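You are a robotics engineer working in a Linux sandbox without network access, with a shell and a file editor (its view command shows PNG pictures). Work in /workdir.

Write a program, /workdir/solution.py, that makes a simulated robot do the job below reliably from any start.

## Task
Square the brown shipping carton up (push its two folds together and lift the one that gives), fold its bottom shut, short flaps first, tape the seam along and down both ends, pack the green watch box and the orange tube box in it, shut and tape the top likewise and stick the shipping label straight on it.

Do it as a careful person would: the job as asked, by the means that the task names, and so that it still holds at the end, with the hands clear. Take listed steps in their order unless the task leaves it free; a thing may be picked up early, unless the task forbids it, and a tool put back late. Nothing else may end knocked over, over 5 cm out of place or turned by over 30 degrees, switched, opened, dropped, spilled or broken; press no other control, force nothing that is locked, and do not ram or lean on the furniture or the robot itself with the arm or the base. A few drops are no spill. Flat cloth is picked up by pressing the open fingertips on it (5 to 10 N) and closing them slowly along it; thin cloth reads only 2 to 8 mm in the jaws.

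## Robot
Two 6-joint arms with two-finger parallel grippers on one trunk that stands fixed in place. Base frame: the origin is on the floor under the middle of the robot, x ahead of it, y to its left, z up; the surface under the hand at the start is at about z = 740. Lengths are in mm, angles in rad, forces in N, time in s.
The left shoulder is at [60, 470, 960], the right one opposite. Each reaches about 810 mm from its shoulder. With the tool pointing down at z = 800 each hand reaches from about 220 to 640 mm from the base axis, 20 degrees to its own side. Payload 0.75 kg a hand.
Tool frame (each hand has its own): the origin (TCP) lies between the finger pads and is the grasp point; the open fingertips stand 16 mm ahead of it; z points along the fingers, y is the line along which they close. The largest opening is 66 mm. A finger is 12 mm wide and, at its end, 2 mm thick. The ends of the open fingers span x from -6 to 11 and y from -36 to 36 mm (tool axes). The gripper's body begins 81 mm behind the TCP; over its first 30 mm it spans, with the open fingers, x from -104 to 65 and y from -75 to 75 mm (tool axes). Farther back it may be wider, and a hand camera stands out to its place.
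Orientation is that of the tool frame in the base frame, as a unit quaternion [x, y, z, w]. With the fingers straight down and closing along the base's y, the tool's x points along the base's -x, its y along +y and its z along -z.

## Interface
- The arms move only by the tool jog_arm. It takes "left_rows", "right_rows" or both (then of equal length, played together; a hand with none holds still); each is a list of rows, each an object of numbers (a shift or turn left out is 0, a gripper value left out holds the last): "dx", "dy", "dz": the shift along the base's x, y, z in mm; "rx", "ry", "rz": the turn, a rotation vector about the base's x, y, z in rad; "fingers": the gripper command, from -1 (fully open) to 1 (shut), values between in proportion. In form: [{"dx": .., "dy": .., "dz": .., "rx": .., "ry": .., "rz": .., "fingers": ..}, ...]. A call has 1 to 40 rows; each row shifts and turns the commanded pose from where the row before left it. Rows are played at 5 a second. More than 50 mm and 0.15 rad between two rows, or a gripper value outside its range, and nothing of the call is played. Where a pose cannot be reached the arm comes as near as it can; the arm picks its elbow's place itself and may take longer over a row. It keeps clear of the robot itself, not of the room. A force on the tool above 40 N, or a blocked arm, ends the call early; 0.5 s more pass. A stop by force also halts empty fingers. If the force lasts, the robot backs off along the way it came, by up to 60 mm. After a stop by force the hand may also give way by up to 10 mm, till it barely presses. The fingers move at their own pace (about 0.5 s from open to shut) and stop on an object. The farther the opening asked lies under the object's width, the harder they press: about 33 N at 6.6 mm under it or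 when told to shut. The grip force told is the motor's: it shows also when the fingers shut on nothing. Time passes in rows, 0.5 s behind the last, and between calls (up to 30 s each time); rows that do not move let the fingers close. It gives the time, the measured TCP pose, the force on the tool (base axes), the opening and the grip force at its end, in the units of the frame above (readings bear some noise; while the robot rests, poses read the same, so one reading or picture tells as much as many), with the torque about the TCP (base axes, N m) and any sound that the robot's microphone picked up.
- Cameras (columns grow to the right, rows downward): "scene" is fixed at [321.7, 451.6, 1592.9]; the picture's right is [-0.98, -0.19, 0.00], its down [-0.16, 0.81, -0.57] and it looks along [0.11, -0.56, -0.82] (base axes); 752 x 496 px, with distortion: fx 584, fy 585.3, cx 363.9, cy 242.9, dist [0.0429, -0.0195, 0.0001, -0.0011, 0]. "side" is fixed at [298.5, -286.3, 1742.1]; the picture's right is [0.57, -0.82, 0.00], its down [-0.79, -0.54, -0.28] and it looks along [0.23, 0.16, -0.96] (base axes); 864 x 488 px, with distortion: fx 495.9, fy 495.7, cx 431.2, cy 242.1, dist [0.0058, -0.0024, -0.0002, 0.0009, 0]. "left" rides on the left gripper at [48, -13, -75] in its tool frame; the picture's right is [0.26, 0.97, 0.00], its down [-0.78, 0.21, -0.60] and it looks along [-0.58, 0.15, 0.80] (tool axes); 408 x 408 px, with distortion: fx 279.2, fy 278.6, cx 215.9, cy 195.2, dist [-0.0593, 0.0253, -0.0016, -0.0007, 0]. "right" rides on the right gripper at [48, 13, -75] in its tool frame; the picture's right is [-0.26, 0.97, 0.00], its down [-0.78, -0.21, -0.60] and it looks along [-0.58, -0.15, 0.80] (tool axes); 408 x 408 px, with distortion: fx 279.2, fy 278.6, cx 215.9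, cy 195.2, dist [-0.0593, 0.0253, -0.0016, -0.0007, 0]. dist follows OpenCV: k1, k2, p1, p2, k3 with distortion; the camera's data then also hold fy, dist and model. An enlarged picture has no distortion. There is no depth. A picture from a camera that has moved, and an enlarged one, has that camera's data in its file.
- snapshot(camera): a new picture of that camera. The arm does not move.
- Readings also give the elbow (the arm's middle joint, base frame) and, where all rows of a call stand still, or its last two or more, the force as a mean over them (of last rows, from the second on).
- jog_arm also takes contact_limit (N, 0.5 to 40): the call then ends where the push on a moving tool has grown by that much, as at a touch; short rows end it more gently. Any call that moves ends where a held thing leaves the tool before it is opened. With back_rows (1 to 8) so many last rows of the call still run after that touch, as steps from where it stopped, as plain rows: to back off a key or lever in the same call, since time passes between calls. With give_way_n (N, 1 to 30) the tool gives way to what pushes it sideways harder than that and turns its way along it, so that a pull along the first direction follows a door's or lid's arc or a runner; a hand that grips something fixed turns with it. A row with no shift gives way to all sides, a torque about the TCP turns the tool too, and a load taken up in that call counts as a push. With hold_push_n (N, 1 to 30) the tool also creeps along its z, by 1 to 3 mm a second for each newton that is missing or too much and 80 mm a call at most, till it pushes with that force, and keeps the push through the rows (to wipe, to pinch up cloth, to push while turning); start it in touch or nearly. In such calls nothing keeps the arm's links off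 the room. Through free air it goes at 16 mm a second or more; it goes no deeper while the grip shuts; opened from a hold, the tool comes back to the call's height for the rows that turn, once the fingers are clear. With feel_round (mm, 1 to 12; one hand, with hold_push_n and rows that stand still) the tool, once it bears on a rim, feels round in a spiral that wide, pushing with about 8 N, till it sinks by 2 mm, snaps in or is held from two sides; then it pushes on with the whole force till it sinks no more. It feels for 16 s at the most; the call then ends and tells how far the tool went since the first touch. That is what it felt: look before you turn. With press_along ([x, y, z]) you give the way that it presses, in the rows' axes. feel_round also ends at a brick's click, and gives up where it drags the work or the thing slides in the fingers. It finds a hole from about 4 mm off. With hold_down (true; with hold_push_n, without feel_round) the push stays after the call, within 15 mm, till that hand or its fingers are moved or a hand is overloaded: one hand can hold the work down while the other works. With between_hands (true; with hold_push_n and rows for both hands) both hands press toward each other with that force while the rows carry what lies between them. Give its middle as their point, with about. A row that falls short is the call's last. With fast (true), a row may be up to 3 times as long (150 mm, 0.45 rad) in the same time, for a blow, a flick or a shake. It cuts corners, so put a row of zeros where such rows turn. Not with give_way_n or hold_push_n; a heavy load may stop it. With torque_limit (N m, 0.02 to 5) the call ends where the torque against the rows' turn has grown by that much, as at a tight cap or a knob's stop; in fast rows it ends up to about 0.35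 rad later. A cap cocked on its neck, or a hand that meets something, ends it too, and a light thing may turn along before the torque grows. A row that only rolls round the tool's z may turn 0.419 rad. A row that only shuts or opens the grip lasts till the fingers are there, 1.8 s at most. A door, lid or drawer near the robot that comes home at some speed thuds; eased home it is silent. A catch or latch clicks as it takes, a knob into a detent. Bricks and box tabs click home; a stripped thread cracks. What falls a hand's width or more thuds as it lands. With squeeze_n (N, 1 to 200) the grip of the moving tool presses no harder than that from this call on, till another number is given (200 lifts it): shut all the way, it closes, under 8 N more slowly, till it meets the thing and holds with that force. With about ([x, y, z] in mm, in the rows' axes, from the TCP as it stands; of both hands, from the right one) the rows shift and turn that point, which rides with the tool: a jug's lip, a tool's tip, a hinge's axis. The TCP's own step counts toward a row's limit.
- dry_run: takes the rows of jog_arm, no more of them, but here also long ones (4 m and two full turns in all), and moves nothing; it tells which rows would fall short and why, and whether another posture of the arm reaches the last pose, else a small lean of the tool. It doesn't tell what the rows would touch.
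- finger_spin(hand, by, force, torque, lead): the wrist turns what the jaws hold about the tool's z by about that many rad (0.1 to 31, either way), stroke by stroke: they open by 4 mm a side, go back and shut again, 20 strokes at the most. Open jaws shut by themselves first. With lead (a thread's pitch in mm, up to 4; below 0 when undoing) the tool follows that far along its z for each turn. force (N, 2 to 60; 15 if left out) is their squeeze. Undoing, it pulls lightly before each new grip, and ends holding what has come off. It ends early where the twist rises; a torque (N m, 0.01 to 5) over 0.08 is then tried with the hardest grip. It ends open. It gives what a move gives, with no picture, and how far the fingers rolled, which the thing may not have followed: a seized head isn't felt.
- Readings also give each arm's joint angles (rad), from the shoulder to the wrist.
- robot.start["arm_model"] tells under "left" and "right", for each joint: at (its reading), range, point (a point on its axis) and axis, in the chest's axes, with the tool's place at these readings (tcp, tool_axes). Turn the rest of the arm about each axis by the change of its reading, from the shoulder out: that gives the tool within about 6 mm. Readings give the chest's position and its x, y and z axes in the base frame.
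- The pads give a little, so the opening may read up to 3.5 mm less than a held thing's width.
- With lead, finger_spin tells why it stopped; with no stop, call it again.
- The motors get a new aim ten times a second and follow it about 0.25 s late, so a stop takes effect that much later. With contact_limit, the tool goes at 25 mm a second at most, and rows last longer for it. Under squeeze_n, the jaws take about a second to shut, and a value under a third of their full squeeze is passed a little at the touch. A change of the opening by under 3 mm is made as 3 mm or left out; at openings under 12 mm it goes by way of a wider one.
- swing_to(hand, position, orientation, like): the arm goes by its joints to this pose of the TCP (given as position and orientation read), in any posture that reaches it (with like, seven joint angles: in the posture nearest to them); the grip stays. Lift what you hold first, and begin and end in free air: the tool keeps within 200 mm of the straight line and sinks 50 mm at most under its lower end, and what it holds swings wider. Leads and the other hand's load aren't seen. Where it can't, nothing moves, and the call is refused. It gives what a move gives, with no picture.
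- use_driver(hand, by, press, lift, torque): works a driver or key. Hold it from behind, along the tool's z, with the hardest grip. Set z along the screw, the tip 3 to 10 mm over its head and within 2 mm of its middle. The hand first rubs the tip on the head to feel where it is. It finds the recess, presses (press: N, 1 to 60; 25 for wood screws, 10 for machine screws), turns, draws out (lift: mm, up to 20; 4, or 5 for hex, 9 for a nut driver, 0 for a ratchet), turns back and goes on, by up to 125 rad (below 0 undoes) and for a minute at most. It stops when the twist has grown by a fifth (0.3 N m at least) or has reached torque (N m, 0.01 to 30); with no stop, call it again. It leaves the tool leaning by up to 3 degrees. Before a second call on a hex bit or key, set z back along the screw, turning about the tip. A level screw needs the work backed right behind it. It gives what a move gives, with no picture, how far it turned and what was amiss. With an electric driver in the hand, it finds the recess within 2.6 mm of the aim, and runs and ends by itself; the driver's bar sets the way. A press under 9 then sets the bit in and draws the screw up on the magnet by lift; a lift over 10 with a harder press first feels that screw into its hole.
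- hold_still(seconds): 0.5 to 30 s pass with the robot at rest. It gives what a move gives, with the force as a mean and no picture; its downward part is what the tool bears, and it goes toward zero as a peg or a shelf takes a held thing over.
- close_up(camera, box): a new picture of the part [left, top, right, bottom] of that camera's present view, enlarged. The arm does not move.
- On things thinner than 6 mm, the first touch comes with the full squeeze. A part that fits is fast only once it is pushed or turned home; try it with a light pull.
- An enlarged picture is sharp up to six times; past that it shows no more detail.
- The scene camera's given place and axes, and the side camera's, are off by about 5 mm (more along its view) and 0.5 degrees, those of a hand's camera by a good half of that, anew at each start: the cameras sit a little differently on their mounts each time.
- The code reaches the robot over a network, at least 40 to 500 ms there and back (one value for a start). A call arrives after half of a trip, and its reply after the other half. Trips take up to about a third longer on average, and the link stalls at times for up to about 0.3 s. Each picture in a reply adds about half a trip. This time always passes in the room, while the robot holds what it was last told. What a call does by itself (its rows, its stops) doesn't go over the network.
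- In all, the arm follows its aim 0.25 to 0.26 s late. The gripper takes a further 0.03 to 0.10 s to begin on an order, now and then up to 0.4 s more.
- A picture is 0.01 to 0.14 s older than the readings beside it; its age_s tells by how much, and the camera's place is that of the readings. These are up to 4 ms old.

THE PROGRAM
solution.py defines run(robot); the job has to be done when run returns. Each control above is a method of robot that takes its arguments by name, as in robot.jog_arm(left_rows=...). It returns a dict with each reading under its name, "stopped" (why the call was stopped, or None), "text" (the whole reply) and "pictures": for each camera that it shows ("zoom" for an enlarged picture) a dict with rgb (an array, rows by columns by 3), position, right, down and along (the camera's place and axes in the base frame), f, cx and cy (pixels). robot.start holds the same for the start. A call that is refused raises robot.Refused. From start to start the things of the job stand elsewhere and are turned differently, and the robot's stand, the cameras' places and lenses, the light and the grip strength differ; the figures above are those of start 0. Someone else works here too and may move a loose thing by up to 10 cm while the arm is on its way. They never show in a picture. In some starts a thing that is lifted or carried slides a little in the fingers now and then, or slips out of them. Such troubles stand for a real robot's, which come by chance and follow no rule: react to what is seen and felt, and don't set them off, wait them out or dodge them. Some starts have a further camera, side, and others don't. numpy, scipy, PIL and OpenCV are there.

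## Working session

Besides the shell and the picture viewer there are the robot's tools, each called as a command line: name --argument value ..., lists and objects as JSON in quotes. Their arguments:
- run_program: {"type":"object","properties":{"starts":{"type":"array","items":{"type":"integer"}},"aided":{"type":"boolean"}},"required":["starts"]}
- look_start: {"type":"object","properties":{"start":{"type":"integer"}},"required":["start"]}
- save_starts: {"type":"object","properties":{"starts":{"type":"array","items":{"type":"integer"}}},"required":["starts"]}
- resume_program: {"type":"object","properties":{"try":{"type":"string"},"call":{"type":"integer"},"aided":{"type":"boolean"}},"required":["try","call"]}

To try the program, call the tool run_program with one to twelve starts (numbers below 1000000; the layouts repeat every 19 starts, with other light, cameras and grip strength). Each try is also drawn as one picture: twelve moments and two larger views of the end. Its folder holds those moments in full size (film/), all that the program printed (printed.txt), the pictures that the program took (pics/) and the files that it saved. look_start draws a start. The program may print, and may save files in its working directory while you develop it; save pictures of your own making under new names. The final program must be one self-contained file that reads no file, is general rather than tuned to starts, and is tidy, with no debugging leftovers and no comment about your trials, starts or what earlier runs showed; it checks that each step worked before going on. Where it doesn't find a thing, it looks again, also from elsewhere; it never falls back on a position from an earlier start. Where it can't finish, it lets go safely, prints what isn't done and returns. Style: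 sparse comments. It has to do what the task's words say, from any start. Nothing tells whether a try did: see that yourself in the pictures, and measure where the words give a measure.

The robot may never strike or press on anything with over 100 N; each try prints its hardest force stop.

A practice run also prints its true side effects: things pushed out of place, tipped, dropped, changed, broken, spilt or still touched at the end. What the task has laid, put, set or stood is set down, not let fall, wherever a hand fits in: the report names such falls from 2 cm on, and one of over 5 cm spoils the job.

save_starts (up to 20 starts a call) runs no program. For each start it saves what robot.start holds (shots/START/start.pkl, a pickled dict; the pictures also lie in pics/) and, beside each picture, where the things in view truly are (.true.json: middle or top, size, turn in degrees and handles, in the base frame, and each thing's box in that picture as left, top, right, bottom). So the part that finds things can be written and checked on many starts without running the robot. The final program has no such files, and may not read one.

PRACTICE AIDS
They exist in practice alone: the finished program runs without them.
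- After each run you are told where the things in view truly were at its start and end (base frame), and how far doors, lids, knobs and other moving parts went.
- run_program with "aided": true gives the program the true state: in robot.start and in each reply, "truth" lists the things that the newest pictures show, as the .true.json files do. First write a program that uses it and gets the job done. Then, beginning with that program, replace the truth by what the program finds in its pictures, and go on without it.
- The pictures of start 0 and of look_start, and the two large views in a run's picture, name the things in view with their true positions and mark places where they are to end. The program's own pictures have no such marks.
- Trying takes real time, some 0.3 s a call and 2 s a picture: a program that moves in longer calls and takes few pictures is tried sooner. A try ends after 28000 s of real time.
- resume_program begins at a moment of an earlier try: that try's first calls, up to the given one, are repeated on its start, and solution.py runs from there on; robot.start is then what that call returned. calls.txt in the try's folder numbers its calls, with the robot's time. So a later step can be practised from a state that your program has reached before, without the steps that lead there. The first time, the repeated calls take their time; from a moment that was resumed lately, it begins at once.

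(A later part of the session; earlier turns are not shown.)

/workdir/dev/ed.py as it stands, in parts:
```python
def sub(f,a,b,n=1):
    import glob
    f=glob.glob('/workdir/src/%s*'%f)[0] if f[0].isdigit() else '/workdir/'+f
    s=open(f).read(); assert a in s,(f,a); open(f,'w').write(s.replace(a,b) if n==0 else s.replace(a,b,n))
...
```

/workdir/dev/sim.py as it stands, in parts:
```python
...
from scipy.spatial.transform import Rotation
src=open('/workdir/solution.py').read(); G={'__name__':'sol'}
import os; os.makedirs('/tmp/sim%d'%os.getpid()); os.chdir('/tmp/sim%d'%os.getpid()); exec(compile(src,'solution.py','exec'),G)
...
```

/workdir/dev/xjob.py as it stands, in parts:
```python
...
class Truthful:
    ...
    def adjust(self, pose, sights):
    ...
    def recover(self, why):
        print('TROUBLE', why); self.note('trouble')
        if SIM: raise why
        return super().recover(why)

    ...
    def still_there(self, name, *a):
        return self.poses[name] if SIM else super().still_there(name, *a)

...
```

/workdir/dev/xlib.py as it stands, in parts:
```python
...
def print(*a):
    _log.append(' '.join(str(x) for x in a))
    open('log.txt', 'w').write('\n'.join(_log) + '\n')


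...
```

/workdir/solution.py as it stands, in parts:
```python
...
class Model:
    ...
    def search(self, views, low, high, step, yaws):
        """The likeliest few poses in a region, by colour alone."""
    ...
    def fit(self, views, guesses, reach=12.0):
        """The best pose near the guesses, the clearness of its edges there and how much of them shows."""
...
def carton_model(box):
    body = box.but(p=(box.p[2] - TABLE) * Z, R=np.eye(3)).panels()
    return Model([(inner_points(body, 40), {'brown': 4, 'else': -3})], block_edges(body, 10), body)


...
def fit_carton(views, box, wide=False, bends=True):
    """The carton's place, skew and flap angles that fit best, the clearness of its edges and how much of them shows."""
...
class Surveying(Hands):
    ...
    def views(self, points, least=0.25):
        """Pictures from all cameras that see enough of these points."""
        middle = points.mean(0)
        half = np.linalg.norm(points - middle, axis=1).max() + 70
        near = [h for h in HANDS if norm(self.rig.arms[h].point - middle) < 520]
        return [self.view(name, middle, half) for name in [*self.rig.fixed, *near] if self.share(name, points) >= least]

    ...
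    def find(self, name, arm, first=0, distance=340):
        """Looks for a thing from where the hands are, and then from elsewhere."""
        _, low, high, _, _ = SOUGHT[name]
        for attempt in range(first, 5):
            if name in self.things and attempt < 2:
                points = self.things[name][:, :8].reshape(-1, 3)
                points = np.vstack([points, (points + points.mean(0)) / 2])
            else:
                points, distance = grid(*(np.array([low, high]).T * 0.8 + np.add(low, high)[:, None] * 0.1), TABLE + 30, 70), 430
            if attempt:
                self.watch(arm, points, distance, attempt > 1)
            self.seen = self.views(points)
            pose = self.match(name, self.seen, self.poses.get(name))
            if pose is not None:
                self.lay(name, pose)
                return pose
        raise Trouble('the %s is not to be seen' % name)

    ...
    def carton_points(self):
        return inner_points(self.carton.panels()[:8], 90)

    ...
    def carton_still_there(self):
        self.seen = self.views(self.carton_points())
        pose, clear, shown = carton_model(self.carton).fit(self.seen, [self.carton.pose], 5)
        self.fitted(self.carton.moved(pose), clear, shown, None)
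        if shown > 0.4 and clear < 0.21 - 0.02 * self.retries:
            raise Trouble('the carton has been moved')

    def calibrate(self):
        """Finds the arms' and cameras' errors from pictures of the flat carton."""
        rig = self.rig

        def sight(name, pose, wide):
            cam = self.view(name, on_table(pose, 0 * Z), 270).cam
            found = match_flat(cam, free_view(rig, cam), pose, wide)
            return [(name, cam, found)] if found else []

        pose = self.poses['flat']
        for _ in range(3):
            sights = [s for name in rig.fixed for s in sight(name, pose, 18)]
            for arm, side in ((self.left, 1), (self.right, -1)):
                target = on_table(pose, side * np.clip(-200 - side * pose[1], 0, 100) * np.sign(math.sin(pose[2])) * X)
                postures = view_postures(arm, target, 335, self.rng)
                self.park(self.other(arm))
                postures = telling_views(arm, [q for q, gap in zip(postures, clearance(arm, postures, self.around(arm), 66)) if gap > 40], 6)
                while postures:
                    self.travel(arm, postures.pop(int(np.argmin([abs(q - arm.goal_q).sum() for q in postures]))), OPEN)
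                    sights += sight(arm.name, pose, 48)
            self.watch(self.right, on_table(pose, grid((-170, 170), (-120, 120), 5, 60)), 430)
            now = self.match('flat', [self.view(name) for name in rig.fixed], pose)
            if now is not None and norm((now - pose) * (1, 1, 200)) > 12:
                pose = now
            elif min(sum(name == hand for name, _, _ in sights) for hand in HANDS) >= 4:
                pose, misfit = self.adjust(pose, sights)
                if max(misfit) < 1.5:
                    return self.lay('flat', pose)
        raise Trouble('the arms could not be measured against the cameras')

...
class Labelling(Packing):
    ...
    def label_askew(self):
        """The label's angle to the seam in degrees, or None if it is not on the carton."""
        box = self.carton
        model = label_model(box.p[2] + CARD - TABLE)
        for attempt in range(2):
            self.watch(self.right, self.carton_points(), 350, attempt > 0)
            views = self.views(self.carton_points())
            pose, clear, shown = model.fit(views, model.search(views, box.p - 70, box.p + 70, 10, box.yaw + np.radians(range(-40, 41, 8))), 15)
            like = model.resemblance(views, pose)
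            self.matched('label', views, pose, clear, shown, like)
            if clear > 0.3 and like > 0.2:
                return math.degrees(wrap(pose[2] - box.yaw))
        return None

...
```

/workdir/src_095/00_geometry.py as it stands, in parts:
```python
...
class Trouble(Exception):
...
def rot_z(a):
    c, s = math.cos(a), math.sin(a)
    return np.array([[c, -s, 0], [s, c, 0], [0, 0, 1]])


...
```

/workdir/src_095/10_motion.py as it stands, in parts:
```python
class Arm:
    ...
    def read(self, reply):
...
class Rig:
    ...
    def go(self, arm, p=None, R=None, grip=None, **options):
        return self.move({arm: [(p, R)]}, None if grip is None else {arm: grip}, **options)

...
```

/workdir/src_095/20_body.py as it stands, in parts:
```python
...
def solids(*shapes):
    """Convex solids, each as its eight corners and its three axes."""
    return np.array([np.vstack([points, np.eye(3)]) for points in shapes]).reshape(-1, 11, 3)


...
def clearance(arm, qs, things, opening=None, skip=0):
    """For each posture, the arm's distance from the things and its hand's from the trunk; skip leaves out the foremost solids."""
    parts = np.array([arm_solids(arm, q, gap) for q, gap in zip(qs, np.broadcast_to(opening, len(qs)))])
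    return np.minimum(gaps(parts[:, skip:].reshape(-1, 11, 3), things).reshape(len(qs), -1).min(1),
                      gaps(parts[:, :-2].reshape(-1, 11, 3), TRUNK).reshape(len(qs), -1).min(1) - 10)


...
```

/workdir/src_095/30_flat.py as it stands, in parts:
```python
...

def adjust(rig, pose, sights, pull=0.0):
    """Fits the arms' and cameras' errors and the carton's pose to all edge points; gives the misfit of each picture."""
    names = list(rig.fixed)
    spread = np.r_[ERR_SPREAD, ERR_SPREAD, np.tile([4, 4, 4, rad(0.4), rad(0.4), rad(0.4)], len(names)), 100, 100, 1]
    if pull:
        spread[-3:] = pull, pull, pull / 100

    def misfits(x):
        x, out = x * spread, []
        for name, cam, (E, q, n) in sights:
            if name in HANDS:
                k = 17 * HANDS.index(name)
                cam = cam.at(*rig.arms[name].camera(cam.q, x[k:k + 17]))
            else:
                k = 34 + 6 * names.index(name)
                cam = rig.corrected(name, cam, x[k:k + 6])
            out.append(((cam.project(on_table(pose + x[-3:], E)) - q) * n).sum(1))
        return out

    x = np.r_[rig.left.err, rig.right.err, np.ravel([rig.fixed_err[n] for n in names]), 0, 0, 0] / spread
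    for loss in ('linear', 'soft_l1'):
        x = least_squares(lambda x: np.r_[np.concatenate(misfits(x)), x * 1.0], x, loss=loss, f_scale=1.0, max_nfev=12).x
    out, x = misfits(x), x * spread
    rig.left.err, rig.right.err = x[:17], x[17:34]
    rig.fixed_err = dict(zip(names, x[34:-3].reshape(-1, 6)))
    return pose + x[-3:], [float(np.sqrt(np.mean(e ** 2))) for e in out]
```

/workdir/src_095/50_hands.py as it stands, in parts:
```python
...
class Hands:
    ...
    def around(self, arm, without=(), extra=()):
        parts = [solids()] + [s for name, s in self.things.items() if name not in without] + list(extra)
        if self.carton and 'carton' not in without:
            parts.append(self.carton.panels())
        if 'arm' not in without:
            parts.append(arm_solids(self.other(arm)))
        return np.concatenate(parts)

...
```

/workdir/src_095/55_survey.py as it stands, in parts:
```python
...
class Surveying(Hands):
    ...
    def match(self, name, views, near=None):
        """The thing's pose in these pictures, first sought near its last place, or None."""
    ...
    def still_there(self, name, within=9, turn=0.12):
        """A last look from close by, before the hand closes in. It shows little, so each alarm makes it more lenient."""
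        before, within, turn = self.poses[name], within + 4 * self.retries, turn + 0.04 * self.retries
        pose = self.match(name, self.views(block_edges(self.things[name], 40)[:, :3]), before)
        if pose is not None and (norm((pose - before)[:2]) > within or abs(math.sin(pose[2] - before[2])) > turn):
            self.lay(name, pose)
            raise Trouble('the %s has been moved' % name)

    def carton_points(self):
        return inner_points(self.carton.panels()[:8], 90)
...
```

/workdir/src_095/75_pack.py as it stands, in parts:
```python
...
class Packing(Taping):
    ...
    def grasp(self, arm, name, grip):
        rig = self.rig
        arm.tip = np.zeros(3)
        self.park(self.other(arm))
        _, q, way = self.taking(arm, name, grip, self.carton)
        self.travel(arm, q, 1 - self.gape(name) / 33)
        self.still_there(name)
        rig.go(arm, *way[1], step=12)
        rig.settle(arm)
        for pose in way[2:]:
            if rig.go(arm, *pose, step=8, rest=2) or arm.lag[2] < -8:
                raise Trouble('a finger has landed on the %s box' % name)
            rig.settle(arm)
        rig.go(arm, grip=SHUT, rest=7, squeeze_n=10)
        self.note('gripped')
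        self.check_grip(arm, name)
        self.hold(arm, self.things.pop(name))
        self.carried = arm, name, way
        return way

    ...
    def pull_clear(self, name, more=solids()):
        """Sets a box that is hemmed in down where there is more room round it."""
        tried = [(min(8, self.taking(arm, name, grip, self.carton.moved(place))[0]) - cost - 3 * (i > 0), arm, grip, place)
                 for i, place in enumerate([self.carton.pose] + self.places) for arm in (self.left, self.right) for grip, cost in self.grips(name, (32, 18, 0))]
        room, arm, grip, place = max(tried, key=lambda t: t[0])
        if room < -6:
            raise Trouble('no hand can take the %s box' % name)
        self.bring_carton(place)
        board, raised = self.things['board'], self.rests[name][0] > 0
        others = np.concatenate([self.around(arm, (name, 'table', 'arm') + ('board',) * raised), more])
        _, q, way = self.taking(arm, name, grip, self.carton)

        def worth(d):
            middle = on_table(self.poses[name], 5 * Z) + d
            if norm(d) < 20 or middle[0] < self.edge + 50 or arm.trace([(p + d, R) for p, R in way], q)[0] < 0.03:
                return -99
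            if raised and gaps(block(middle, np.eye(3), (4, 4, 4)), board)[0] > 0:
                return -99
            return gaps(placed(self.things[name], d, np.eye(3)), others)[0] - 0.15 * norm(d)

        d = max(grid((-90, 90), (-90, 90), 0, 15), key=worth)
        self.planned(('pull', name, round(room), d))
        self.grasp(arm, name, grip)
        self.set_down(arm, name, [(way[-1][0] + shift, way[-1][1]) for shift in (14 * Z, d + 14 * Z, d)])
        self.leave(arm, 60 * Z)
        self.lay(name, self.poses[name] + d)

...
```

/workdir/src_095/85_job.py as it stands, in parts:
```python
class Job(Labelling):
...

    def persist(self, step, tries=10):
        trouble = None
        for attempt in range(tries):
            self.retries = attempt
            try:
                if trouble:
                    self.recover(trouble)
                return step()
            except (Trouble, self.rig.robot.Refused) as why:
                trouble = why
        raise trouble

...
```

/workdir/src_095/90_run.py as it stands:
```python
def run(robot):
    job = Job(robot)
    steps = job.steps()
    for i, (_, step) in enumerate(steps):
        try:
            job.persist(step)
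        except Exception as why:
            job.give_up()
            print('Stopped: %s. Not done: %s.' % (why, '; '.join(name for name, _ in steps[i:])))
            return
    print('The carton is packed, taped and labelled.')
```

```bash
cd /workdir && for d in runs/095* runs/091*; do echo $d; ls $d | head -8 | tr '\n' ' '; grep -h -E "match (green|orange)|gripped|landed" $d/log*.txt 2>/dev/null | cut -c1-150; done | head -190; cat dev/lg
```

```text
runs/095_start102
calls.txt ck00.pkl ck01.pkl ck02.pkl ck03.pkl ck04.pkl ck05.pkl ck06.pkl   match green   [306 316]   11 views 2 clear 0.53 shown 1.8 like 0.82 err [-1  2] -1
  match orange  [449 240]   81 views 2 clear 0.53 shown 1.7 like 0.32 err [-3 -1] -1
  match green   [307 316]   12 views 2 clear 0.55 shown 1.6 like 0.91 err [0 3] -0
  match green   [307 314]   12 views 2 clear 0.48 shown 1.4 like 0.79 err [0 1] 0
gripped    t=659 op 55.0 65.9 [370 -94 848] yaw 1 tilt 0 skew -1 [  0 -32   0 -35] [90 90 90 90]
  match green   [369 -68]   90 views 2 clear 0.65 shown 0.8 like 0.90 err [ 0 -1] 1
  match orange  [452 244]   81 views 2 clear 0.57 shown 1.6 like 0.41 err [0 2] -1
  match orange  [451 239]   81 views 2 clear 0.48 shown 1.1 like 0.51 err [ 0 -3] -1
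gripped    t=742 L [ 84 289 -66] [ 3 -1  0] op 37.1 65.9 [368 -51 848] yaw -0 tilt 0 skew -1 [  0 -32   0 -35] [90 90 90 90]
  match orange  [367 -60]   91 views 2 clear 0.59 shown 1.4 like 0.03 err [ 0 -3] 0
  match orange  [355 -35]   89 views 2 clear 0.34 shown 1.4 like -0.03 err [-11  23] -2
  match orange  [367 -58]   91 views 2 clear 0.58 shown 1.8 like 0.74 err [ 0 -1] -0
  match orange  [367 -51]   92 views 2 clear 0.30 shown 1.6 like 0.60 err [0 7] 1
runs/095_start103
calls.txt ck00.pkl ck01.pkl ck02.pkl ck03.pkl ck04.pkl ck05.pkl ck06.pkl   match green   [328 150]  351 views 3 clear 0.59 shown 3.0 like 0.83 err [5 0] -0
  match orange  [459  14]  184 views 3 clear 0.63 shown 2.9 like 0.72 err [3 0] -1
  match green   [328 151]   -8 views 3 clear 0.62 shown 1.4 like 0.98 err [4 1] 0
  match green   [328 150]   -9 views 3 clear 0.47 shown 0.8 like 0.96 err [4 1] -0
gripped    t=1114 L [-45 284 -63] [0 0 6] op 54.8 66.0 [ 364 -132  848] yaw -0 tilt 0 skew -2 [  0 -33   0 -35] [90 90 90 90]
  match green   [ 313 -126]  106 views 3 clear 0.53 shown 1.9 like 0.93 err [1 0] -0
  match orange  [459  14] -177 views 3 clear 0.63 shown 1.8 like 0.85 err [3 0] -1
  match orange  [441  15] -178 views 2 clear 0.61 shown 0.3 like 0.72 err [-15   1] -2
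  match orange  [441  15]  184 views 2 clear 0.64 shown 0.3 like 0.72 err [-15   0] -0
gripped    t=1224 L [ 93 214 -62] [-2  4  2] R [ -71 -182  234] [0 0 1] op 37.0 65.5 [ 370 -198  848] yaw -0 tilt 0 skew -2 [  0 -33   0 -34] [90 90 9
  match orange  [ 364 -119]   91 views 3 clear 0.43 shown 2.3 like 0.85 err [0 0] -0
  match orange  [ 366 -121]   91 views 3 clear 0.31 shown 2.1 like 0.60 err [ 3 -2] -1
runs/095_start104
calls.txt ck00.pkl ck01.pkl ck02.pkl ck03.pkl ck04.pkl ck05.pkl ck06.pkl   match green   [380 107]  179 views 2 clear 0.59 shown 1.3 like 0.90 err [-2  1] 1
  match orange  [470 160]  285 views 2 clear 0.58 shown 1.3 like 0.38 err [-3  2] 1
  match green   [380 109]  179 views 2 clear 0.56 shown 0.6 like 1.02 err [-1  2] 1
  match green   [380 107]  178 views 2 clear 0.65 shown 0.4 like 0.88 err [-1  0] -0
gripped    t=715 L [ 21 250 -55] [ 0 -1  0] op 54.7 65.9 [ 367 -140  848] yaw 0 tilt 0 skew -1 [  0 -34   0 -36] [91 90 91 90]
  match green   [369 -67]   91 views 2 clear 0.50 shown 1.0 like 0.94 err [-2 -1] 0
  match orange  [470 159]  -76 views 2 clear 0.56 shown 0.9 like 0.43 err [-3  1] 1
  match orange  [473 154]  -76 views 2 clear 0.65 shown 0.7 like 0.93 err [ 0 -4] 0
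gripped    t=792 L [ 99 216 -60] [-1  2  1] op 37.2 65.9 [369 -53 848] yaw -0 tilt 0 skew -1 [  0 -34   0 -36] [90 90 90 90]
  match orange  [369 -64]  270 views 2 clear 0.49 shown 1.6 like 0.57 err [ 0 -1] 0
  match orange  [381 -44]  270 views 2 clear 0.20 shown 1.3 like 0.41 err [12 19] 1
runs/095_start105
calls.txt ck00.pkl ck01.pkl ck02.pkl ck03.pkl ck04.pkl ck05.pkl ck06.pkl   match green   [335 303]  259 views 2 clear 0.56 shown 1.8 like 0.94 err [ 1 -1] 1
  match orange  [434 215]  357 views 2 clear 0.54 shown 1.5 like 0.11 err [0 2] -1
  match green   [335 306] -102 views 2 clear 0.51 shown 1.8 like 0.88 err [1 2] 1
  match green   [335 308] -102 views 2 clear 0.57 shown 1.2 like 0.76 err [1 4] 0
gripped    t=790 op 54.8 66.1 [370 -96 848] yaw -0 tilt 0 skew -2 [  0 -34   0 -36] [90 90 90 90]
  match green   [370 -63]   91 views 2 clear 0.46 shown 1.4 like 0.93 err [-2  1] 1
  match orange  [433 216]   -3 views 1 clear 0.59 shown 0.9 like 0.89 err [-1  3] -0
  match orange  [435 216]   -2 views 1 clear 0.50 shown 0.5 like 0.40 err [0 3] 0
gripped    t=886 L [ 56 269 -60] [ 4 -3  0] op 37.1 66.1 [369 -51 848] yaw -0 tilt 0 skew -2 [  0 -34   0 -36] [90 90 90 90]
  match orange  [367 -60]   88 views 2 clear 0.40 shown 1.6 like 0.25 err [-3  0] -2
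  match orange  [373 -51]   92 views 2 clear 0.18 shown 1.4 like 0.42 err [ 3 10] 1
runs/095_start106
calls.txt ck00.pkl ck01.pkl ck02.pkl ck03.pkl ck04.pkl ck05.pkl ck06.pkl   match green   [319 181]  113 views 3 clear 0.61 shown 3.0 like 0.94 err [-1  0] 0
  match orange  [429 148]  260 views 3 clear 0.58 shown 2.5 like 0.57 err [-1 -1] 0
  match green   [319 181]  113 views 3 clear 0.60 shown 2.4 like 0.93 err [ 0 -1] -0
  match green   [319 181]  113 views 3 clear 0.60 shown 2.0 like 0.78 err [ 0 -1] 0
gripped    t=885 L [-49 282 -58] [-1  1  4] op 54.8 66.0 [369 -94 848] yaw 1 tilt 0 skew -1 [  0 -32   0 -36] [90 90 90 90]
  match green   [304 -79]  271 views 3 clear 0.52 shown 1.5 like 0.92 err [ 0 -2] 0
  match orange  [430 148] -100 views 3 clear 0.57 shown 2.1 like 0.71 err [-1 -1] 0
  match orange  [430 148] -100 views 3 clear 0.58 shown 1.6 like 0.87 err [-1 -1] 0
gripped    t=994 L [127 208 -61] [ 0 -1  1] op 37.0 66.0 [304 -54 848] yaw 0 tilt 0 skew -1 [  0 -32   0 -36] [90 90 90 90]
  match orange  [308 -66]  271 views 3 clear 0.54 shown 2.2 like 0.69 err [ 0 -2] 0
  match orange  [318 -61]  271 views 3 clear 0.31 shown 1.6 like 0.49 err [10  3] -0
runs/095_start95
calls.txt ck00.pkl ck01.pkl ck02.pkl ck03.pkl ck04.pkl ck05.pkl ck06.pkl   match green   [460 103]  284 views 2 clear 0.61 shown 2.0 like 0.93 err [2 0] -0
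  match orange  [487 226]  162 views 2 clear 0.65 shown 1.9 like 0.88 err [ 2 -1] -0
  match green   [461 101]  -76 views 1 clear 0.67 shown 0.1 like 1.00 err [ 3 -2] 1
  match green   [498 231]  342 views 1 clear 0.41 shown 1.0 like 0.01 err [ 40 128] 59
  match green   [459 103]  -77 views 2 clear 0.60 shown 1.1 like 0.87 err [1 0] -0
  match green   [461 103]  -76 views 2 clear 0.47 shown 0.9 like 0.81 err [2 0] 0
gripped    t=694 L [ 63 236 -57] [ 1 -1  0] op 54.7 65.9 [ 402 -140  848] yaw 1 tilt 0 skew 1 [  0 -33   0 -34] [90 90 90 90]
  match green   [370 -73]  270 views 2 clear 0.47 shown 1.6 like 0.89 err [1 0] -0
  match orange  [488 226]  162 views 2 clear 0.60 shown 1.7 like 0.93 err [ 3 -1] -0
  match orange  [488 225]  163 views 2 clear 0.62 shown 1.2 like 0.80 err [ 3 -1] 0
gripped    t=780 L [132 274 -62] [-2  1  4] op 37.1 65.9 [367 -53 848] yaw 1 tilt 0 skew 1 [  0 -33   0 -34] [90 90 90 90]
  match orange  [373 -62]   89 views 2 clear 0.60 shown 1.8 like 0.82 err [0 0] -1
  match orange  [378 -57]   91 views 2 clear 0.48 shown 1.5 like 0.84 err [5 5] -0
runs/095_start96
calls.txt ck00.pkl ck01.pkl ck02.pkl ck03.pkl ck04.pkl ck05.pkl ck06.pkl   match green   [407 149]   74 views 1 clear 0.54 shown 1.0 like 0.99 err [-2  1] 1
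  match orange  [403 277]  107 views 1 clear 0.57 shown 0.4 like 0.78 err [1 0] -4
  match orange  [399 277]  111 views 1 clear 0.61 shown 1.0 like 0.59 err [-2  0] 0
  match green   [413 152]   78 views 1 clear 0.49 shown 0.0 like 0.00 err [4 4] 4
  match green   [235  34]  150 views 1 clear -0.02 shown 0.1 like 0.53 err [-174 -114] 77
  match green   [408 149]   73 views 2 clear 0.62 shown 1.0 like 0.99 err [-1  1] -1
  match green   [408 145]   73 views 2 clear 0.57 shown 0.4 like 0.99 err [-1 -3] -0
gripped    t=673 L [ 37 240 -58] [0 0 5] op 54.7 66.0 [369 -96 848] yaw -0 tilt 0 skew -1 [  0 -33   0 -35] [90 90 90 90]
  match green   [ 373 -114]  105 views 2 clear 0.53 shown 1.5 like 0.91 err [ 0 -1] -1
  match orange  [399 278]  111 views 1 clear 0.65 shown 1.0 like 0.98 err [-2  1] 0
  match orange  [400 279]  111 views 1 clear 0.55 shown 0.4 like 0.98 err [-1  2] -0
gripped    t=724 op 36.9 66.0 [370 -96 848] yaw -0 tilt 0 skew -1 [  0 -33   0 -35] [90 90 90 90]
  match orange  [ 375 -106]   90 views 2 clear 0.61 shown 1.7 like 0.92 err [1 0] -0
  match orange  [377 -87]   90 views 2 clear 0.34 shown 1.4 like 0.61 err [ 3 19] -0
runs/095_start98
calls.txt ck00.pkl ck01.pkl ck02.pkl ck03.pkl ck04.pkl ck05.pkl ck06.pkl   match green   [354 160]   30 views 2 clear 0.58 shown 2.0 like 0.94 err [1 0] 0
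  match orange  [485  83]  241 views 2 clear 0.52 shown 2.0 like 0.52 err [ 2 -1] 1
  match green   [362 154]   28 views 1 clear 0.66 shown 0.7 like 0.98 err [ 9 -6] -1
  match green   [355 158]   30 views 2 clear 0.57 shown 0.6 like 0.85 err [ 2 -2] 1
TROUBLE a finger has landed on the green box
  match green   [359 156]   30 views 2 clear 0.60 shown 1.1 like 0.95 err [ 4 -3] 0
  match green   [356 158]   29 views 2 clear 0.59 shown 0.6 like 0.92 err [ 0 -1] -1
gripped    t=802 L [-48 246 -63] [ 3 -1  6] op 54.7 66.0 [400 -94 848] yaw -0 tilt 0 skew 0 [  0 -34   0 -34] [90 90 90 90]
  match green   [372 -86]   88 views 2 clear 0.51 shown 1.6 like 0.85 err [-1 -2] -1
  match orange  [486  82] -120 views 2 clear 0.56 shown 1.3 like 0.73 err [ 2 -1] 1
  match orange  [485  82] -119 views 2 clear 0.58 shown 0.9 like 0.77 err [ 1 -1] 1
gripped    t=915 L [ 81 252 -65] [ 4 -5  0] op 37.2 66.0 [ 406 -161  848] yaw -0 tilt 0 skew 0 [  0 -34   0 -34] [90 90 90 90]
  match orange  [367 -72]   90 views 2 clear 0.55 shown 1.8 like 0.69 err [-1 -2] -0
  match orange  [368 -69]   91 views 2 clear 0.46 shown 1.5 like 0.67 err [0 1] 0
runs/091_start100
calls.txt ck00.pkl ck01.pkl ck02.pkl ck03.pkl ck04.pkl ck05.pkl ck06.pkl   match green   [331 127]  197 views 3 clear 0.59 shown 3.0 like 0.87 err [-1 -1] 1
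  match orange  [465 260]  279 views 3 clear 0.63 shown 2.7 like 0.75 err [-2  1] 0
  match green   [331 127] -163 views 3 clear 0.60 shown 2.4 like 0.95 err [ 0 -1] 0
  match green   [330 127] -163 views 2 clear 0.56 shown 1.3 like 0.92 err [-1 -1] 0
gripped    t=992 L [-47 219 -59] [-1  0  5] op 57.0 65.7 [370 -95 848] yaw -0 tilt 0 skew -2 [  0 -32   0 -36] [90 90 90 90]
  match green   [368 -71]  270 views 3 clear 0.56 shown 2.0 like 0.92 err [2 1] 1
  match orange  [465 260]  -81 views 3 clear 0.57 shown 3.0 like 0.87 err [-2  1] 0
  match orange  [465 260]  -81 views 2 clear 0.67 shown 1.2 like 0.87 err [-2  0] 1
gripped    t=1092 op 37.2 66.1 [369 -52 848] yaw -1 tilt 0 skew -2 [  0 -32   0 -36] [90 90 90 90]
  match orange  [371 -62]   91 views 3 clear 0.63 shown 2.7 like 0.79 err [1 0] 1
  match orange  [371 -56]   92 views 3 clear 0.26 shown 2.4 like 0.44 err [1 6] 1
runs/091_start101
calls.txt ck00.pkl ck01.pkl ck02.pkl ck03.pkl ck04.pkl ck05.pkl ck06.pkl   match green   [333 225]  193 views 2 clear 0.64 shown 1.8 like 0.94 err [-1 -1] 0
  match orange  [494 173]   73 views 2 clear 0.61 shown 2.0 like 0.74 err [-2  1] -0
  match green   [334 225] -167 views 2 clear 0.63 shown 1.6 like 0.93 err [ 0 -1] 0
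  match green   [332 225] -166 views 1 clear 0.63 shown 0.4 like 0.97 err [-2 -1] 1
gripped    t=666 op 54.8 66.0 [398 -94 848] yaw 0 tilt 0 skew -0 [  0 -32   0 -36] [92 90 92 90]
  match green   [363 -72]   89 views 2 clear 0.65 shown 1.4 like 0.94 err [-1  0] -1
  match orange  [495 172]   73 views 2 clear 0.61 shown 2.0 like 0.70 err [-1  0] -0
  match orange  [494 171]   73 views 1 clear 0.57 shown 0.6 like 0.88 err [-2 -1] 0
gripped    t=750 L [126 209 -60] [ 1 -1  0] op 37.3 66.0 [364 -53 848] yaw -0 tilt 0 skew -0 [  0 -32   0 -36] [92 90 92 90]
  match orange  [361 -65]  271 views 2 clear 0.60 shown 1.9 like 0.62 err [0 0] -0
  match orange  [381 -88]  271 views 2 clear 0.45 shown 1.3 like 0.40 err [ 20 -23] -0
runs/091_start102
calls.txt ck00.pkl ck01.pkl ck02.pkl ck03.pkl ck04.pkl ck05.pkl d001_flat.pkl   match green   [307 316]   11 views 2 clear 0.54 shown 1.8 like 0.83 err [0 3] -1
  match orange  [449 241]   81 views 2 clear 0.53 shown 1.7 like 0.32 err [-2  0] -1
runs/091_start103
calls.txt ck00.pkl ck01.pkl ck02.pkl ck03.pkl ck04.pkl ck05.pkl ck06.pkl   match green   [328 150]   -9 views 3 clear 0.57 shown 3.0 like 0.81 err [4 0] -0
  match orange  [459  14]  184 views 3 clear 0.61 shown 2.9 like 0.68 err [3 0] -1
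  match green   [328 151]   -9 views 3 clear 0.63 shown 1.4 like 0.98 err [4 2] -0
  match green   [328 150]   -9 views 3 clear 0.47 shown 0.8 like 0.95 err [4 1] -0
gripped    t=906 L [-51 285 -67] [2 0 8] op 54.8 66.0 [ 370 -134  848] yaw -0 tilt 0 skew -1 [  0 -33   0 -36] [90 90 90 90]
  match green   [ 313 -128]  106 views 3 clear 0.51 shown 1.9 like 0.95 err [1 1] -0
  match orange  [459  14] -177 views 3 clear 0.58 shown 1.9 like 0.89 err [3 0] -1
  match orange  [449  15] -176 views 2 clear 0.62 shown 0.4 like 0.83 err [-7  2] -1
  match orange  [444  14]  184 views 2 clear 0.65 shown 0.4 like 0.76 err [-12   0] -0
  match orange  [459  14] -176 views 3 clear 0.62 shown 1.8 like 0.94 err [2 0] -1
  match orange  [444  14] -176 views 2 clear 0.64 shown 0.4 like 0.73 err [-12   1] -0
  match orange  [458  14] -176 views 3 clear 0.60 shown 1.9 like 0.90 err [2 0] -1
  match orange  [444  15] -177 views 2 clear 0.65 shown 0.4 like 0.78 err [-12   1] -1
  match orange  [458  14] -177 views 3 clear 0.59 shown 1.9 like 0.91 err [2 0] -1
  match orange  [448  16] -177 views 2 clear 0.65 shown 0.4 like 0.81 err [-8  3] -1
  match orange  [445  15]  185 views 2 clear 0.64 shown 0.4 like 0.76 err [-11   1] 0
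  match orange  [459  14] -176 views 3 clear 0.60 shown 2.0 like 0.92 err [2 0] -1
  match orange  [444  15] -176 views 2 clear 0.66 shown 0.4 like 0.77 err [-12   1] -0
  match orange  [459  14] -176 views 3 clear 0.62 shown 1.8 like 0.92 err [2 0] -1
  match orange  [442  15] -176 views 2 clear 0.55 shown 0.6 like 0.75 err [-15   1] -0
  match orange  [458  14] -176 views 3 clear 0.59 shown 1.9 like 0.95 err [2 0] -1
  match orange  [444  15] -177 views 2 clear 0.67 shown 0.4 like 0.75 err [-12   1] -1
  match orange  [458  14] -177 views 3 clear 0.63 shown 1.8 like 0.92 err [2 0] -1
  match orange  [444  15] -177 views 2 clear 0.65 shown 0.4 like 0.75 err [-12   1] -1
  match orange  [459  14] -177 views 3 clear 0.63 shown 1.8 like 0.92 err [2 0] -1
  match orange  [445  15] -178 views 2 clear 0.63 shown 0.4 like 0.76 err [-12   2] -2
  match orange  [459  14] -176 views 3 clear 0.60 shown 1.9 like 0.91 err [2 0] -1
  match orange  [444  14] -176 views 2 clear 0.64 shown 0.4 like 0.77 err [-12   1] -0
runs/091_start104
calls.txt ck00.pkl ck01.pkl ck02.pkl ck03.pkl ck04.pkl ck05.pkl ck06.pkl   match green   [379 108]  178 views 2 clear 0.59 shown 1.3 like 0.90 err [-3  1] -0
  match orange  [470 160]  284 views 2 clear 0.58 shown 1.3 like 0.38 err [-3  2] 1
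  match green   [381 107]  179 views 2 clear 0.58 shown 0.6 like 0.98 err [-1  0] 0
  match green   [381 107]  179 views 2 clear 0.64 shown 0.5 like 0.93 err [-1  0] 0
gripped    t=689 L [ 16 248 -63] [ 2 -3  1] op 54.7 65.9 [ 369 -140  848] yaw -1 tilt 0 skew -1 [  0 -34   0 -36] [90 90 90 90]
  match green   [368 -67]   91 views 2 clear 0.50 shown 1.0 like 0.94 err [-3 -1] 1
  match orange  [471 159]  -76 views 2 clear 0.56 shown 0.9 like 0.39 err [-2  1] 0
  match orange  [472 159]  -77 views 2 clear 0.66 shown 0.6 like 0.89 err [-2  1] -0
gripped    t=764 L [ 96 216 -62] [-2  2  0] op 37.2 65.9 [371 -52 848] yaw -1 tilt 0 skew -1 [  0 -34   0 -36] [90 90 90 90]
  match orange  [368 -65]  270 views 2 clear 0.52 shown 1.6 like 0.66 err [ 0 -3] 1
  match orange  [370 -43]  271 views 2 clear 0.32 shown 1.3 like 0.51 err [ 2 19] 2
runs/091_start109
calls.txt ck00.pkl ck01.pkl ck02.pkl ck03.pkl ck04.pkl ck05.pkl ck06.pkl   match green   [377  87]  188 views 2 clear 0.53 shown 2.0 like 0.86 err [2 0] 0
  match orange  [462 112]  271 views 2 clear 0.53 shown 2.0 like 0.46 err [3 0] -0
  match green   [376  87] -172 views 2 clear 0.61 shown 2.0 like 0.98 err [2 0] -0
  match green   [376  87] -171 views 2 clear 0.62 shown 1.2 like 0.83 err [2 0] 0
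gripped    t=852 L [-15 231 -58] [-2  1  2] op 54.8 66.0 [ 397 -142  848] yaw 0 tilt 0 skew -2 [  0 -33   0 -36] [90 90 90 90]
  match green   [393 -68]   91 views 2 clear 0.66 shown 1.1 like 0.91 err [-1  1] -1
  match orange  [462 111]  -89 views 2 clear 0.60 shown 2.0 like 0.76 err [ 2 -1] -1
  match orange  [462 111]  -89 views 2 clear 0.60 shown 1.4 like 0.87 err [2 0] -1
gripped    t=955 L [ 64 215 -61] [-2  2  0] op 37.2 66.0 [ 398 -100  848] yaw 0 tilt 0 skew -2 [  0 -33   0 -35] [90 90 90 90]
  match orange  [397 -63]  270 views 2 clear 0.57 shown 1.8 like 0.96 err [0 0] -0
  match orange  [423 -76]  271 views 2 clear 0.34 shown 1.4 like 0.42 err [ 26 -14] 0
runs/091_start95
calls.txt ck00.pkl ck01.pkl ck02.pkl ck03.pkl d001_flat.pkl d002_leaflet.pkl d003_flat.pkl   match green   [461 103]  284 views 2 clear 0.60 shown 2.0 like 0.93 err [2 0] -0
  match orange  [487 226]  162 views 2 clear 0.64 shown 1.9 like 0.88 err [ 2 -1] -0
#!/bin/bash
# lg [run prefix] [grep pattern]
r=${1:-$(ls /workdir/runs | tail -1 | cut -c1-3)}
for d in $(ls -dv /workdir/runs/${r}*); do echo "#### $(basename $d)"; grep -E "${2:-.}" $d/log.txt; grep -A12 Traceback $d/printed.txt | tail -8; done
```

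```bash
cd /workdir && cat > /tmp/across.py <<'E'
import glob,re,numpy as np
rows=[]
for f in sorted(glob.glob('runs/0[6-9]*/log.txt')):
    last=[]
    for l in open(f):
        m=re.match(r'\s+match (green|orange)\s+\[\s*(-?\d+)\s+(-?\d+)\]\s+(-?\d+) views (\d) clear (\S+) shown (\S+) like (\S+) err \[\s*(-?\d+)\s+(-?\d+)\]',l)
        if m:
            y=np.radians(float(m[4])); a=-np.sin(y)*int(m[9])+np.cos(y)*int(m[10])
            e=np.array([int(m[9]),int(m[10])])
            last.append((m[1],e,y,float(m[6]),float(m[7]),float(m[8])))
        elif (l.startswith('gripped') or 'landed on the' in l) and len(last)>1:
            a,b=last[-2:]
            ok=lambda t:t[4]>0.4 and t[3]>0.38 and t[5]>0.06
            n=np.array([-np.sin(a[2]),np.cos(a[2])])
            if ok(a) and ok(b) and a[0]==b[0] and abs(a[1]).max()<30: rows.append((a[1]@n,b[1]@n,'landed' in l,f.split('/')[1],a[0]))
            last=[]
R=np.array([r[:2] for r in rows]); print(len(R))
for w in (0,.5,.7,1):
    e=R[:,0]*(1-w)+R[:,1]*w; print(w,'rms %.2f'%np.sqrt((e**2).mean()),'top',np.sort(abs(e))[-6:].round(1))
print([ (round(r[0],1),round(r[1],1))+r[2:] for r in rows if r[2] or max(abs(r[0]),abs(r[1]))>4])
E
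python3 /tmp/across.py
```

```text
99
0 rms 1.94 top [2.9 2.9 4.  4.6 9.3 9.5]
0.5 rms 1.74 top [3.1 3.8 3.9 5.  6.1 7.9]
0.7 rms 1.76 top [3.6 4.3 4.3 4.8 5.4 7.3]
1 rms 1.89 top [4.5 5.  5.  5.2 6.  6.4]
[(np.float64(-2.8), np.float64(-5.0), False, '061_start40', 'orange'), (np.float64(-4.0), np.float64(-6.0), False, '061_start50', 'orange'), (np.float64(-2.5), np.float64(-5.0), False, '075_start59', 'orange'), (np.float64(-1.7), np.float64(-4.5), False, '082_start78', 'orange'), (np.float64(0.8), np.float64(-5.2), False, '086_start88', 'green'), (np.float64(-9.3), np.float64(-6.4), False, '086_start88', 'orange'), (np.float64(-9.5), np.float64(-2.7), True, '095_start98', 'green'), (np.float64(-4.6), np.float64(-0.9), False, '095_start98', 'green')]
```

```bash
cd /workdir && cat dev/ed.py; grep -n "persist\|recover\|still_there\|pull=\|adjust(" dev/*.py | grep -v "^dev/final" | head -30; grep -n "at_end\|more=\|pull_clear" src/*.py; python3 -m pyflakes --version; python3 -m pylint --version | head -1
```

```text
def sub(f,a,b,n=1):
    import glob
    f=glob.glob('/workdir/src/%s*'%f)[0] if f[0].isdigit() else '/workdir/'+f
    s=open(f).read(); assert a in s,(f,a); open(f,'w').write(s.replace(a,b) if n==0 else s.replace(a,b,n))
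def between(f,a,b,new):
    import glob
    f=glob.glob('/workdir/src/%s*'%f)[0] if f[0].isdigit() else '/workdir/'+f
    s=open(f).read(); i=s.index(a); j=len(s) if b is None else s.index(b,i+1); open(f,'w').write(s[:i]+new+s[j:])
dev/xjob.py:84:    def adjust(self, pose, sights):
dev/xjob.py:85:        pose, mis = super().adjust(pose, sights)
dev/xjob.py:103:    def recover(self, why):
dev/xjob.py:106:        return super().recover(why)
dev/xjob.py:119:    def still_there(self, name, *a):
dev/xjob.py:120:        return self.poses[name] if SIM else super().still_there(name, *a)
dev/xjob.py:128:    def carton_still_there(self):
dev/xjob.py:129:        if not SIM: super().carton_still_there()
dev/xjob.py:224:            job.persist(step)
src/50_hands.py:27:    def rate(self, arm, way, things, opening=None, skip=0, enough=20, at_end=solids()):
src/50_hands.py:35:        return min(enough, 150 * room, clearance(arm, qs, things, opening, skip).min(), clearance(arm, qs[-1:], at_end, np.ravel(opening)[-1])[0]), q
src/75_pack.py:137:    def pull_clear(self, name, more=solids()):
src/75_pack.py:191:            self.pull_clear(name)
python3.13: No module named pyflakes
python3.13: No module named pylint
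```

```bash
cd /workdir && sed -n 100,200p dev/xjob.py; cat dev/exp_noside.py
```

```text
        self.dump('flap', self.seen, pose=pose)
        return a

    def recover(self, why):
        print('TROUBLE', why); self.note('trouble')
        if SIM: raise why
        return super().recover(why)

    def planned(self, what):
        print('  planned', what)

    def survey(self):
        if not SIM:
            super().survey(); print('  edge', self.edge); return
        self.edge = LAYOUT['edge']; self.rests = dict(green=(9, 0, 0), orange=(9, 0, 0))
        self.things = {'table': solids(corners((180, 1100), (-900, 900), (300, TABLE)))}
        for n, p in LAYOUT['poses'].items(): self.lay(n, p)
        self.park(self.left); self.park(self.right)

    def still_there(self, name, *a):
        return self.poses[name] if SIM else super().still_there(name, *a)

    def find(self, name, arm, first=0, distance=340):
        if not SIM: return super().find(name, arm, first, distance)
        self.lay(name, self.poses[name])
        if first: self.watch(arm, self.things[name][:, :8].reshape(-1, 3), distance)
        return self.poses[name]

    def carton_still_there(self):
        if not SIM: super().carton_still_there()

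    def label_askew(self):
        return 0 if SIM else super().label_askew()

    def gauge(self):
        if not SIM: super().gauge()

    def begin_tape(self):
        if SIM: self.rig.sounds = type('L', (list,), dict(clear=lambda s: None))(['rip'])
        r = super().begin_tape()
        if not r: print('  TAPE not begun')
        return r

    def along_seam(self):
        if SIM: self.rig.sounds = type('L', (list,), dict(clear=lambda s: None))(['rip'] * 5)
        r = super().along_seam()
        if not r: print('  TAPE seam not heard')
        return r or SIM

    def down_near_wall(self):
        return super().down_near_wall() or SIM

    def see_inside(self, name):
        if SIM: return vec(0, -12, 0)
        spot = super().see_inside(name); print('  inside', name, spot); return spot

    def see_carton(self, arm, bends=True):
        if SIM: return self.watch(arm, self.carton_points(), 400)
        prior, ok = self.carton, True
        try:
            super().see_carton(arm, bends)
        except Trouble:
            if not (CRUTCH and self.true_carton(False)): raise
            ok = False
        c = self.true_carton(False)
        if c:
            c.upper = np.where(np.isnan(c.upper), self.carton.upper, c.upper)
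            if not ok or norm((c.pose - self.carton.pose) * (1, 1, 100)) > 7 or abs(c.upper - self.carton.upper).max() > 14 or abs(c.skew - self.carton.skew) > 5:
                print('  VISION FAIL')
                if CRUTCH: self.carton = prior.moved(c.pose).but(skew=c.skew, upper=c.upper)
        self.note('seen')

    def fitted(self, box, clear, shown, arm):
        c = self.true_carton(False)
        print('  fit%s views %d clear %.2f shown %.1f' % (' ' if arm else '?', len(self.seen), clear, shown),
              *(('err', np.round(box.p - c.p).astype(int), '%.0f skew %.0f' % (np.degrees(wrap(box.yaw - c.yaw)), box.skew - c.skew), np.round(np.nan_to_num(box.upper - c.upper)).astype(int)) if c else (box.pose, box.skew, box.upper)))
        self.dump('carton', self.seen, prior=self.carton.__dict__, true=c and c.__dict__, arm=bool(arm))

    def taped(self, *what):
        print('  TAPE', what)


CRUTCH = False
SIM = NO_SIDE = False


def freeze(v):
    if isinstance(v, Carton): return ('Carton', v.__dict__)
    if isinstance(v, Camera): return ('Camera', {k: x for k, x in v.__dict__.items() if k not in ('rgb', 'given')}, v.rgb.shape)
    if isinstance(v, Arm): return ('Arm', v.name)
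    if isinstance(v, tuple) and v and isinstance(v[0], Arm): return None
    return v


def thaw(v, rig):
    if isinstance(v, tuple) and v and isinstance(v[0], str):
        if v[0] == 'Carton': return Carton(**v[1])
        if v[0] == 'Arm': return rig.arms[v[1]]
        if v[0] == 'Camera':
            cam = Camera.__new__(Camera); cam.__dict__.update(v[1]); cam.rgb = np.zeros(v[2], np.uint8); return cam
    return v
class Dev(Truthful, Job):
    labels = ('laying',)


def run(robot):
    global NO_SIDE
    NO_SIDE = bool(round(robot.start['left_position'][0] * 10) % 2)
    print('NO_SIDE', NO_SIDE, list(robot.start.get('pictures', ())))
    xrun(robot, Dev, 99, STATE)
```

```bash
cd /workdir && python3 - <<'E'
exec(open('dev/ed.py').read())
# close-up look corrects the grip sideways
sub('55',"""            raise Trouble('the %s has been moved' % name)
""","""            raise Trouble('the %s has been moved' % name)
        return before if pose is None else pose
""")
sub('75',"""        self.still_there(name)
        rig.go(arm, *way[1], step=12)
""","""        across = rot_z(self.poses[name][2])[:, 1]
        aside = 0.6 * across * ((self.still_there(name) - self.poses[name]) @ across)
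        way = [(p + aside, R) for p, R in way]
        rig.go(arm, *way[1], step=12)
""")
sub('75',"def pull_clear(self, name, more=solids()):","def pull_clear(self, name):")
sub('75',"others = np.concatenate([self.around(arm, (name, 'table', 'arm') + ('board',) * raised), more])","others = self.around(arm, (name, 'table', 'arm') + ('board',) * raised)")
sub('50',", enough=20, at_end=solids()):",", enough=20):")
sub('50',"clearance(arm, qs, things, opening, skip).min(), clearance(arm, qs[-1:], at_end, np.ravel(opening)[-1])[0]), q","clearance(arm, qs, things, opening, skip).min()), q")
sub('30',"def adjust(rig, pose, sights, pull=0.0):","def adjust(rig, pose, sights):")
sub('30',"""    if pull:
        spread[-3:] = pull, pull, pull / 100
""","")
sub('30',"np.r_[np.concatenate(misfits(x)), x * 1.0]","np.r_[np.concatenate(misfits(x)), x]")
sub('85',"def persist(self, step, tries=10):","def persist(self, name, step, tries=10):")
sub('85',"""                if trouble:
                    self.recover(trouble)""","""                if trouble:
                    print('Trying again to %s: %s.' % (name, trouble))
                    self.recover(trouble)""")
sub('90',"for i, (_, step) in enumerate(steps):","for i, step in enumerate(steps):")
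sub('90',"job.persist(step)","job.persist(*step)")
E
sed -n 215,235p dev/xjob.py
```

```text
        rig.fixed_err = d['fixed_err']; rig.fixed = {n: thaw(c, rig) for n, c in d['fixed'].items()}
        for k, v in d['job'].items(): setattr(job, k, thaw(v, rig))
        if SIM:
            for a in rig.arms.values(): robot.robot.sync(a)
    rig.heard(robot.start)
    for i, (name, step) in enumerate(job.steps()[:stages]):
        if i < len(done): continue
        print('==', i, name, 't=%.0f' % rig.last['time_s'], 'calls', robot.n, 'cpu %.0f' % time.process_time())
        try:
            job.persist(step)
        except Trouble as e:
            print('GAVE UP', e); job.note('trouble')
            if SIM: raise
            job.give_up()
            return job
        done.append(name)
        plain = {k: freeze(v) for k, v in job.__dict__.items() if k not in ('rig', 'left', 'right', 'shots', 'asked', 'seen')}
        d = dict(n=robot.n, done=done, RAW=RAW, GAUGE=GAUGE, arms={h: {k: freeze(v) for k, v in a.__dict__.items()} for h, a in rig.arms.items()}, fixed_err=rig.fixed_err, job=plain,
                 fixed={n: freeze(c) for n, c in rig.fixed.items()})
        open('ck%02d.pkl' % i, 'wb').write(zlib.compress(pickle.dumps(d)))
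    print('== end t=%.0f' % rig.last['time_s'], 'calls', robot.n, 'cpu %.0f' % time.process_time())
```

```bash
cd /workdir && sed -i 's/            job.persist(step)/            job.persist(name, step)/' dev/xjob.py && cat > dev/final.py <<'E'
#!/usr/bin/env python3
# builds the clean solution.py (hooks removed)
import glob,re,ast,sys
s=''.join(open(f).read() for f in sorted(glob.glob('/workdir/src/*.py')))
def rep(a,b):
    global s
    assert a in s,a; s=s.replace(a,b)
H='note|chosen|planned|matched|fitted|taped'
s=re.sub(r'^ *self\.(%s)\(.*\n'%H,'',s,flags=re.M)
s=re.sub(r'\n    def (%s)\(self.*\n        pass\n'%H,'',s)
rep("\n    def adjust(self, pose, sights):\n        return adjust(self.rig, pose, sights)\n",'')
rep('self.adjust(pose','adjust(rig, pose')
rep('def recover(self, why)','def recover(self)'); rep('self.recover(trouble)','self.recover()')
rep('pose, clear, shown = carton_model(self.carton).fit(','_, clear, shown = carton_model(self.carton).fit(')
rep('pose, clear, shown = model.fit(views, model.search(views, box.p - 70','pose, clear, _ = model.fit(views, model.search(views, box.p - 70')
rep('''        self.seen = self.views(self.carton_points())
        _, clear, shown = carton_model(self.carton).fit(self.seen,''','''        _, clear, shown = carton_model(self.carton).fit(self.views(self.carton_points()),''')
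rep('''            self.seen = self.views(points)
            for wide in (False, True):
                box, clear, shown = fit_carton(self.seen,''','''            views = self.views(points)
            for wide in (False, True):
                box, clear, shown = fit_carton(views,''')
tree=ast.parse(s); out=sys.argv[1] if len(sys.argv)>1 else '/workdir/solution.py'
open(out,'w').write(s); print(len(s.split('\n')),'lines')
# unused names
loads=[n.id for n in ast.walk(tree) if isinstance(n,ast.Name) and isinstance(n.ctx,ast.Load)]+[n.attr for n in ast.walk(tree) if isinstance(n,ast.Attribute) and isinstance(n.ctx,ast.Load)]
for n in ast.walk(tree):
    if isinstance(n,(ast.FunctionDef,ast.ClassDef)) and n.name not in loads and not n.name.startswith('__') and n.name!='run': print('unused def',n.name)
    if isinstance(n,(ast.Import,ast.ImportFrom)):
        for a in n.names:
            if (a.asname or a.name) not in loads: print('unused import',a.name)
    if isinstance(n,ast.Attribute) and isinstance(n.ctx,ast.Store) and n.attr not in loads: print('unused attr',n.attr,n.lineno)
    if isinstance(n,ast.FunctionDef):
        L={m.id for m in ast.walk(n) if isinstance(m,ast.Name) and isinstance(m.ctx,ast.Load)}
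        for m in ast.walk(n):
            if isinstance(m,ast.Name) and isinstance(m.ctx,ast.Store) and m.id not in L and m.id!='_': print('unused local',n.name,m.id,m.lineno)
        for a in n.args.args:
            if a.arg not in L and a.arg!='self': print('unused arg',n.name,a.arg)
for n in tree.body:
    if isinstance(n,ast.Assign):
        for m in ast.walk(n):
            if isinstance(m,ast.Name) and isinstance(m.ctx,ast.Store) and m.id not in loads: print('unused const',m.id)
defs={n.name for n in ast.walk(tree) if isinstance(n,ast.FunctionDef)}|{n.attr for n in ast.walk(tree) if isinstance(n,ast.Attribute) and isinstance(n.ctx,ast.Store)}|{m.id for c in ast.walk(tree) if isinstance(c,ast.ClassDef) for a in c.body if isinstance(a,ast.Assign) for m in ast.walk(a) if isinstance(m,ast.Name)}
for n in ast.walk(tree):
    if isinstance(n,ast.Attribute) and isinstance(n.value,ast.Name) and n.value.id=='self' and n.attr not in defs and not n.attr.startswith('__'): print('undefined self.',n.attr,n.lineno)
print('longest',sorted(map(len,s.split('\n')))[-12:])
E
python3 dev/final.py /tmp/clean.py; grep -n "#" /tmp/clean.py
```

```text
2515 lines
unused def on_level
unused local panels along 638
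unused local open_walls ez 1557
unused local nip option 1738
unused attr force 155
unused const ROLLER_RADIUS
longest [161, 162, 162, 164, 164, 167, 168, 168, 172, 181, 190, 193]
130:    STIFF = vec(80, 480, 400, 65, 85, 15) * 1000  # N mm a rad
138:        self.err = np.zeros(17)  # joint offsets, base shift, base tilt, camera shift, camera turn
140:        self.tip = np.zeros(3)  # the point of the tool that presses
164:        self.weight = 0.0, np.zeros(3)  # of what it holds, and where that bears
648:# The tape gun in its own frame: lying on its side, x from the handle to the roller, z up.
703:        for name in GOODS:  # white letters break these colours up
1082:WEDGE = 33  # degrees between a finger's pad and its back
1138:            if arm.q[2] < 0.25:  # rows cannot steer a stretched arm
1186:# How each thing looks, the region in which it is sought, the step of the search and the yaws.
1198:# Height, roll and pitch of a box that lies level, or tipped over the board's edge.
1342:                for some in [views] + [[view] for view in views]:  # the cameras do not quite agree yet
1684:ACROSS, ASIDE = (-8, -22), (8, 50)  # where the left fingertip holds the shut flaps, before and after the first tape is on
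1831:GUN_GRIP, GUN_HOLD = vec(-47, -18, -8), rot_z(rad(-5)) @ fork(X, 49)  # the handle's end bears sideways on the camera's housing
1832:END, TOP, LEG, LAST = LONG / 2 + CARD + 8, CARD + 8, -52, -97  # the way of the roller's axis round the carton
1833:UPRIGHT, LOW = 72, 24  # the gun's tilt
1970:        roll = functools.partial(self.roll, y=5)  # the left flap stands a little proud, and the roller must get onto it
1985:        self.trim -= 10 * Y  # as the wall's push ends, the arm springs to the left
2073:        self.bring_carton(self.place, 25 if self.carton.p[0] < 415 else 8)  # farther out, the shoulder can hardly lift the gun
2098:INSIDE = 6  # the height of the carton's floor
```

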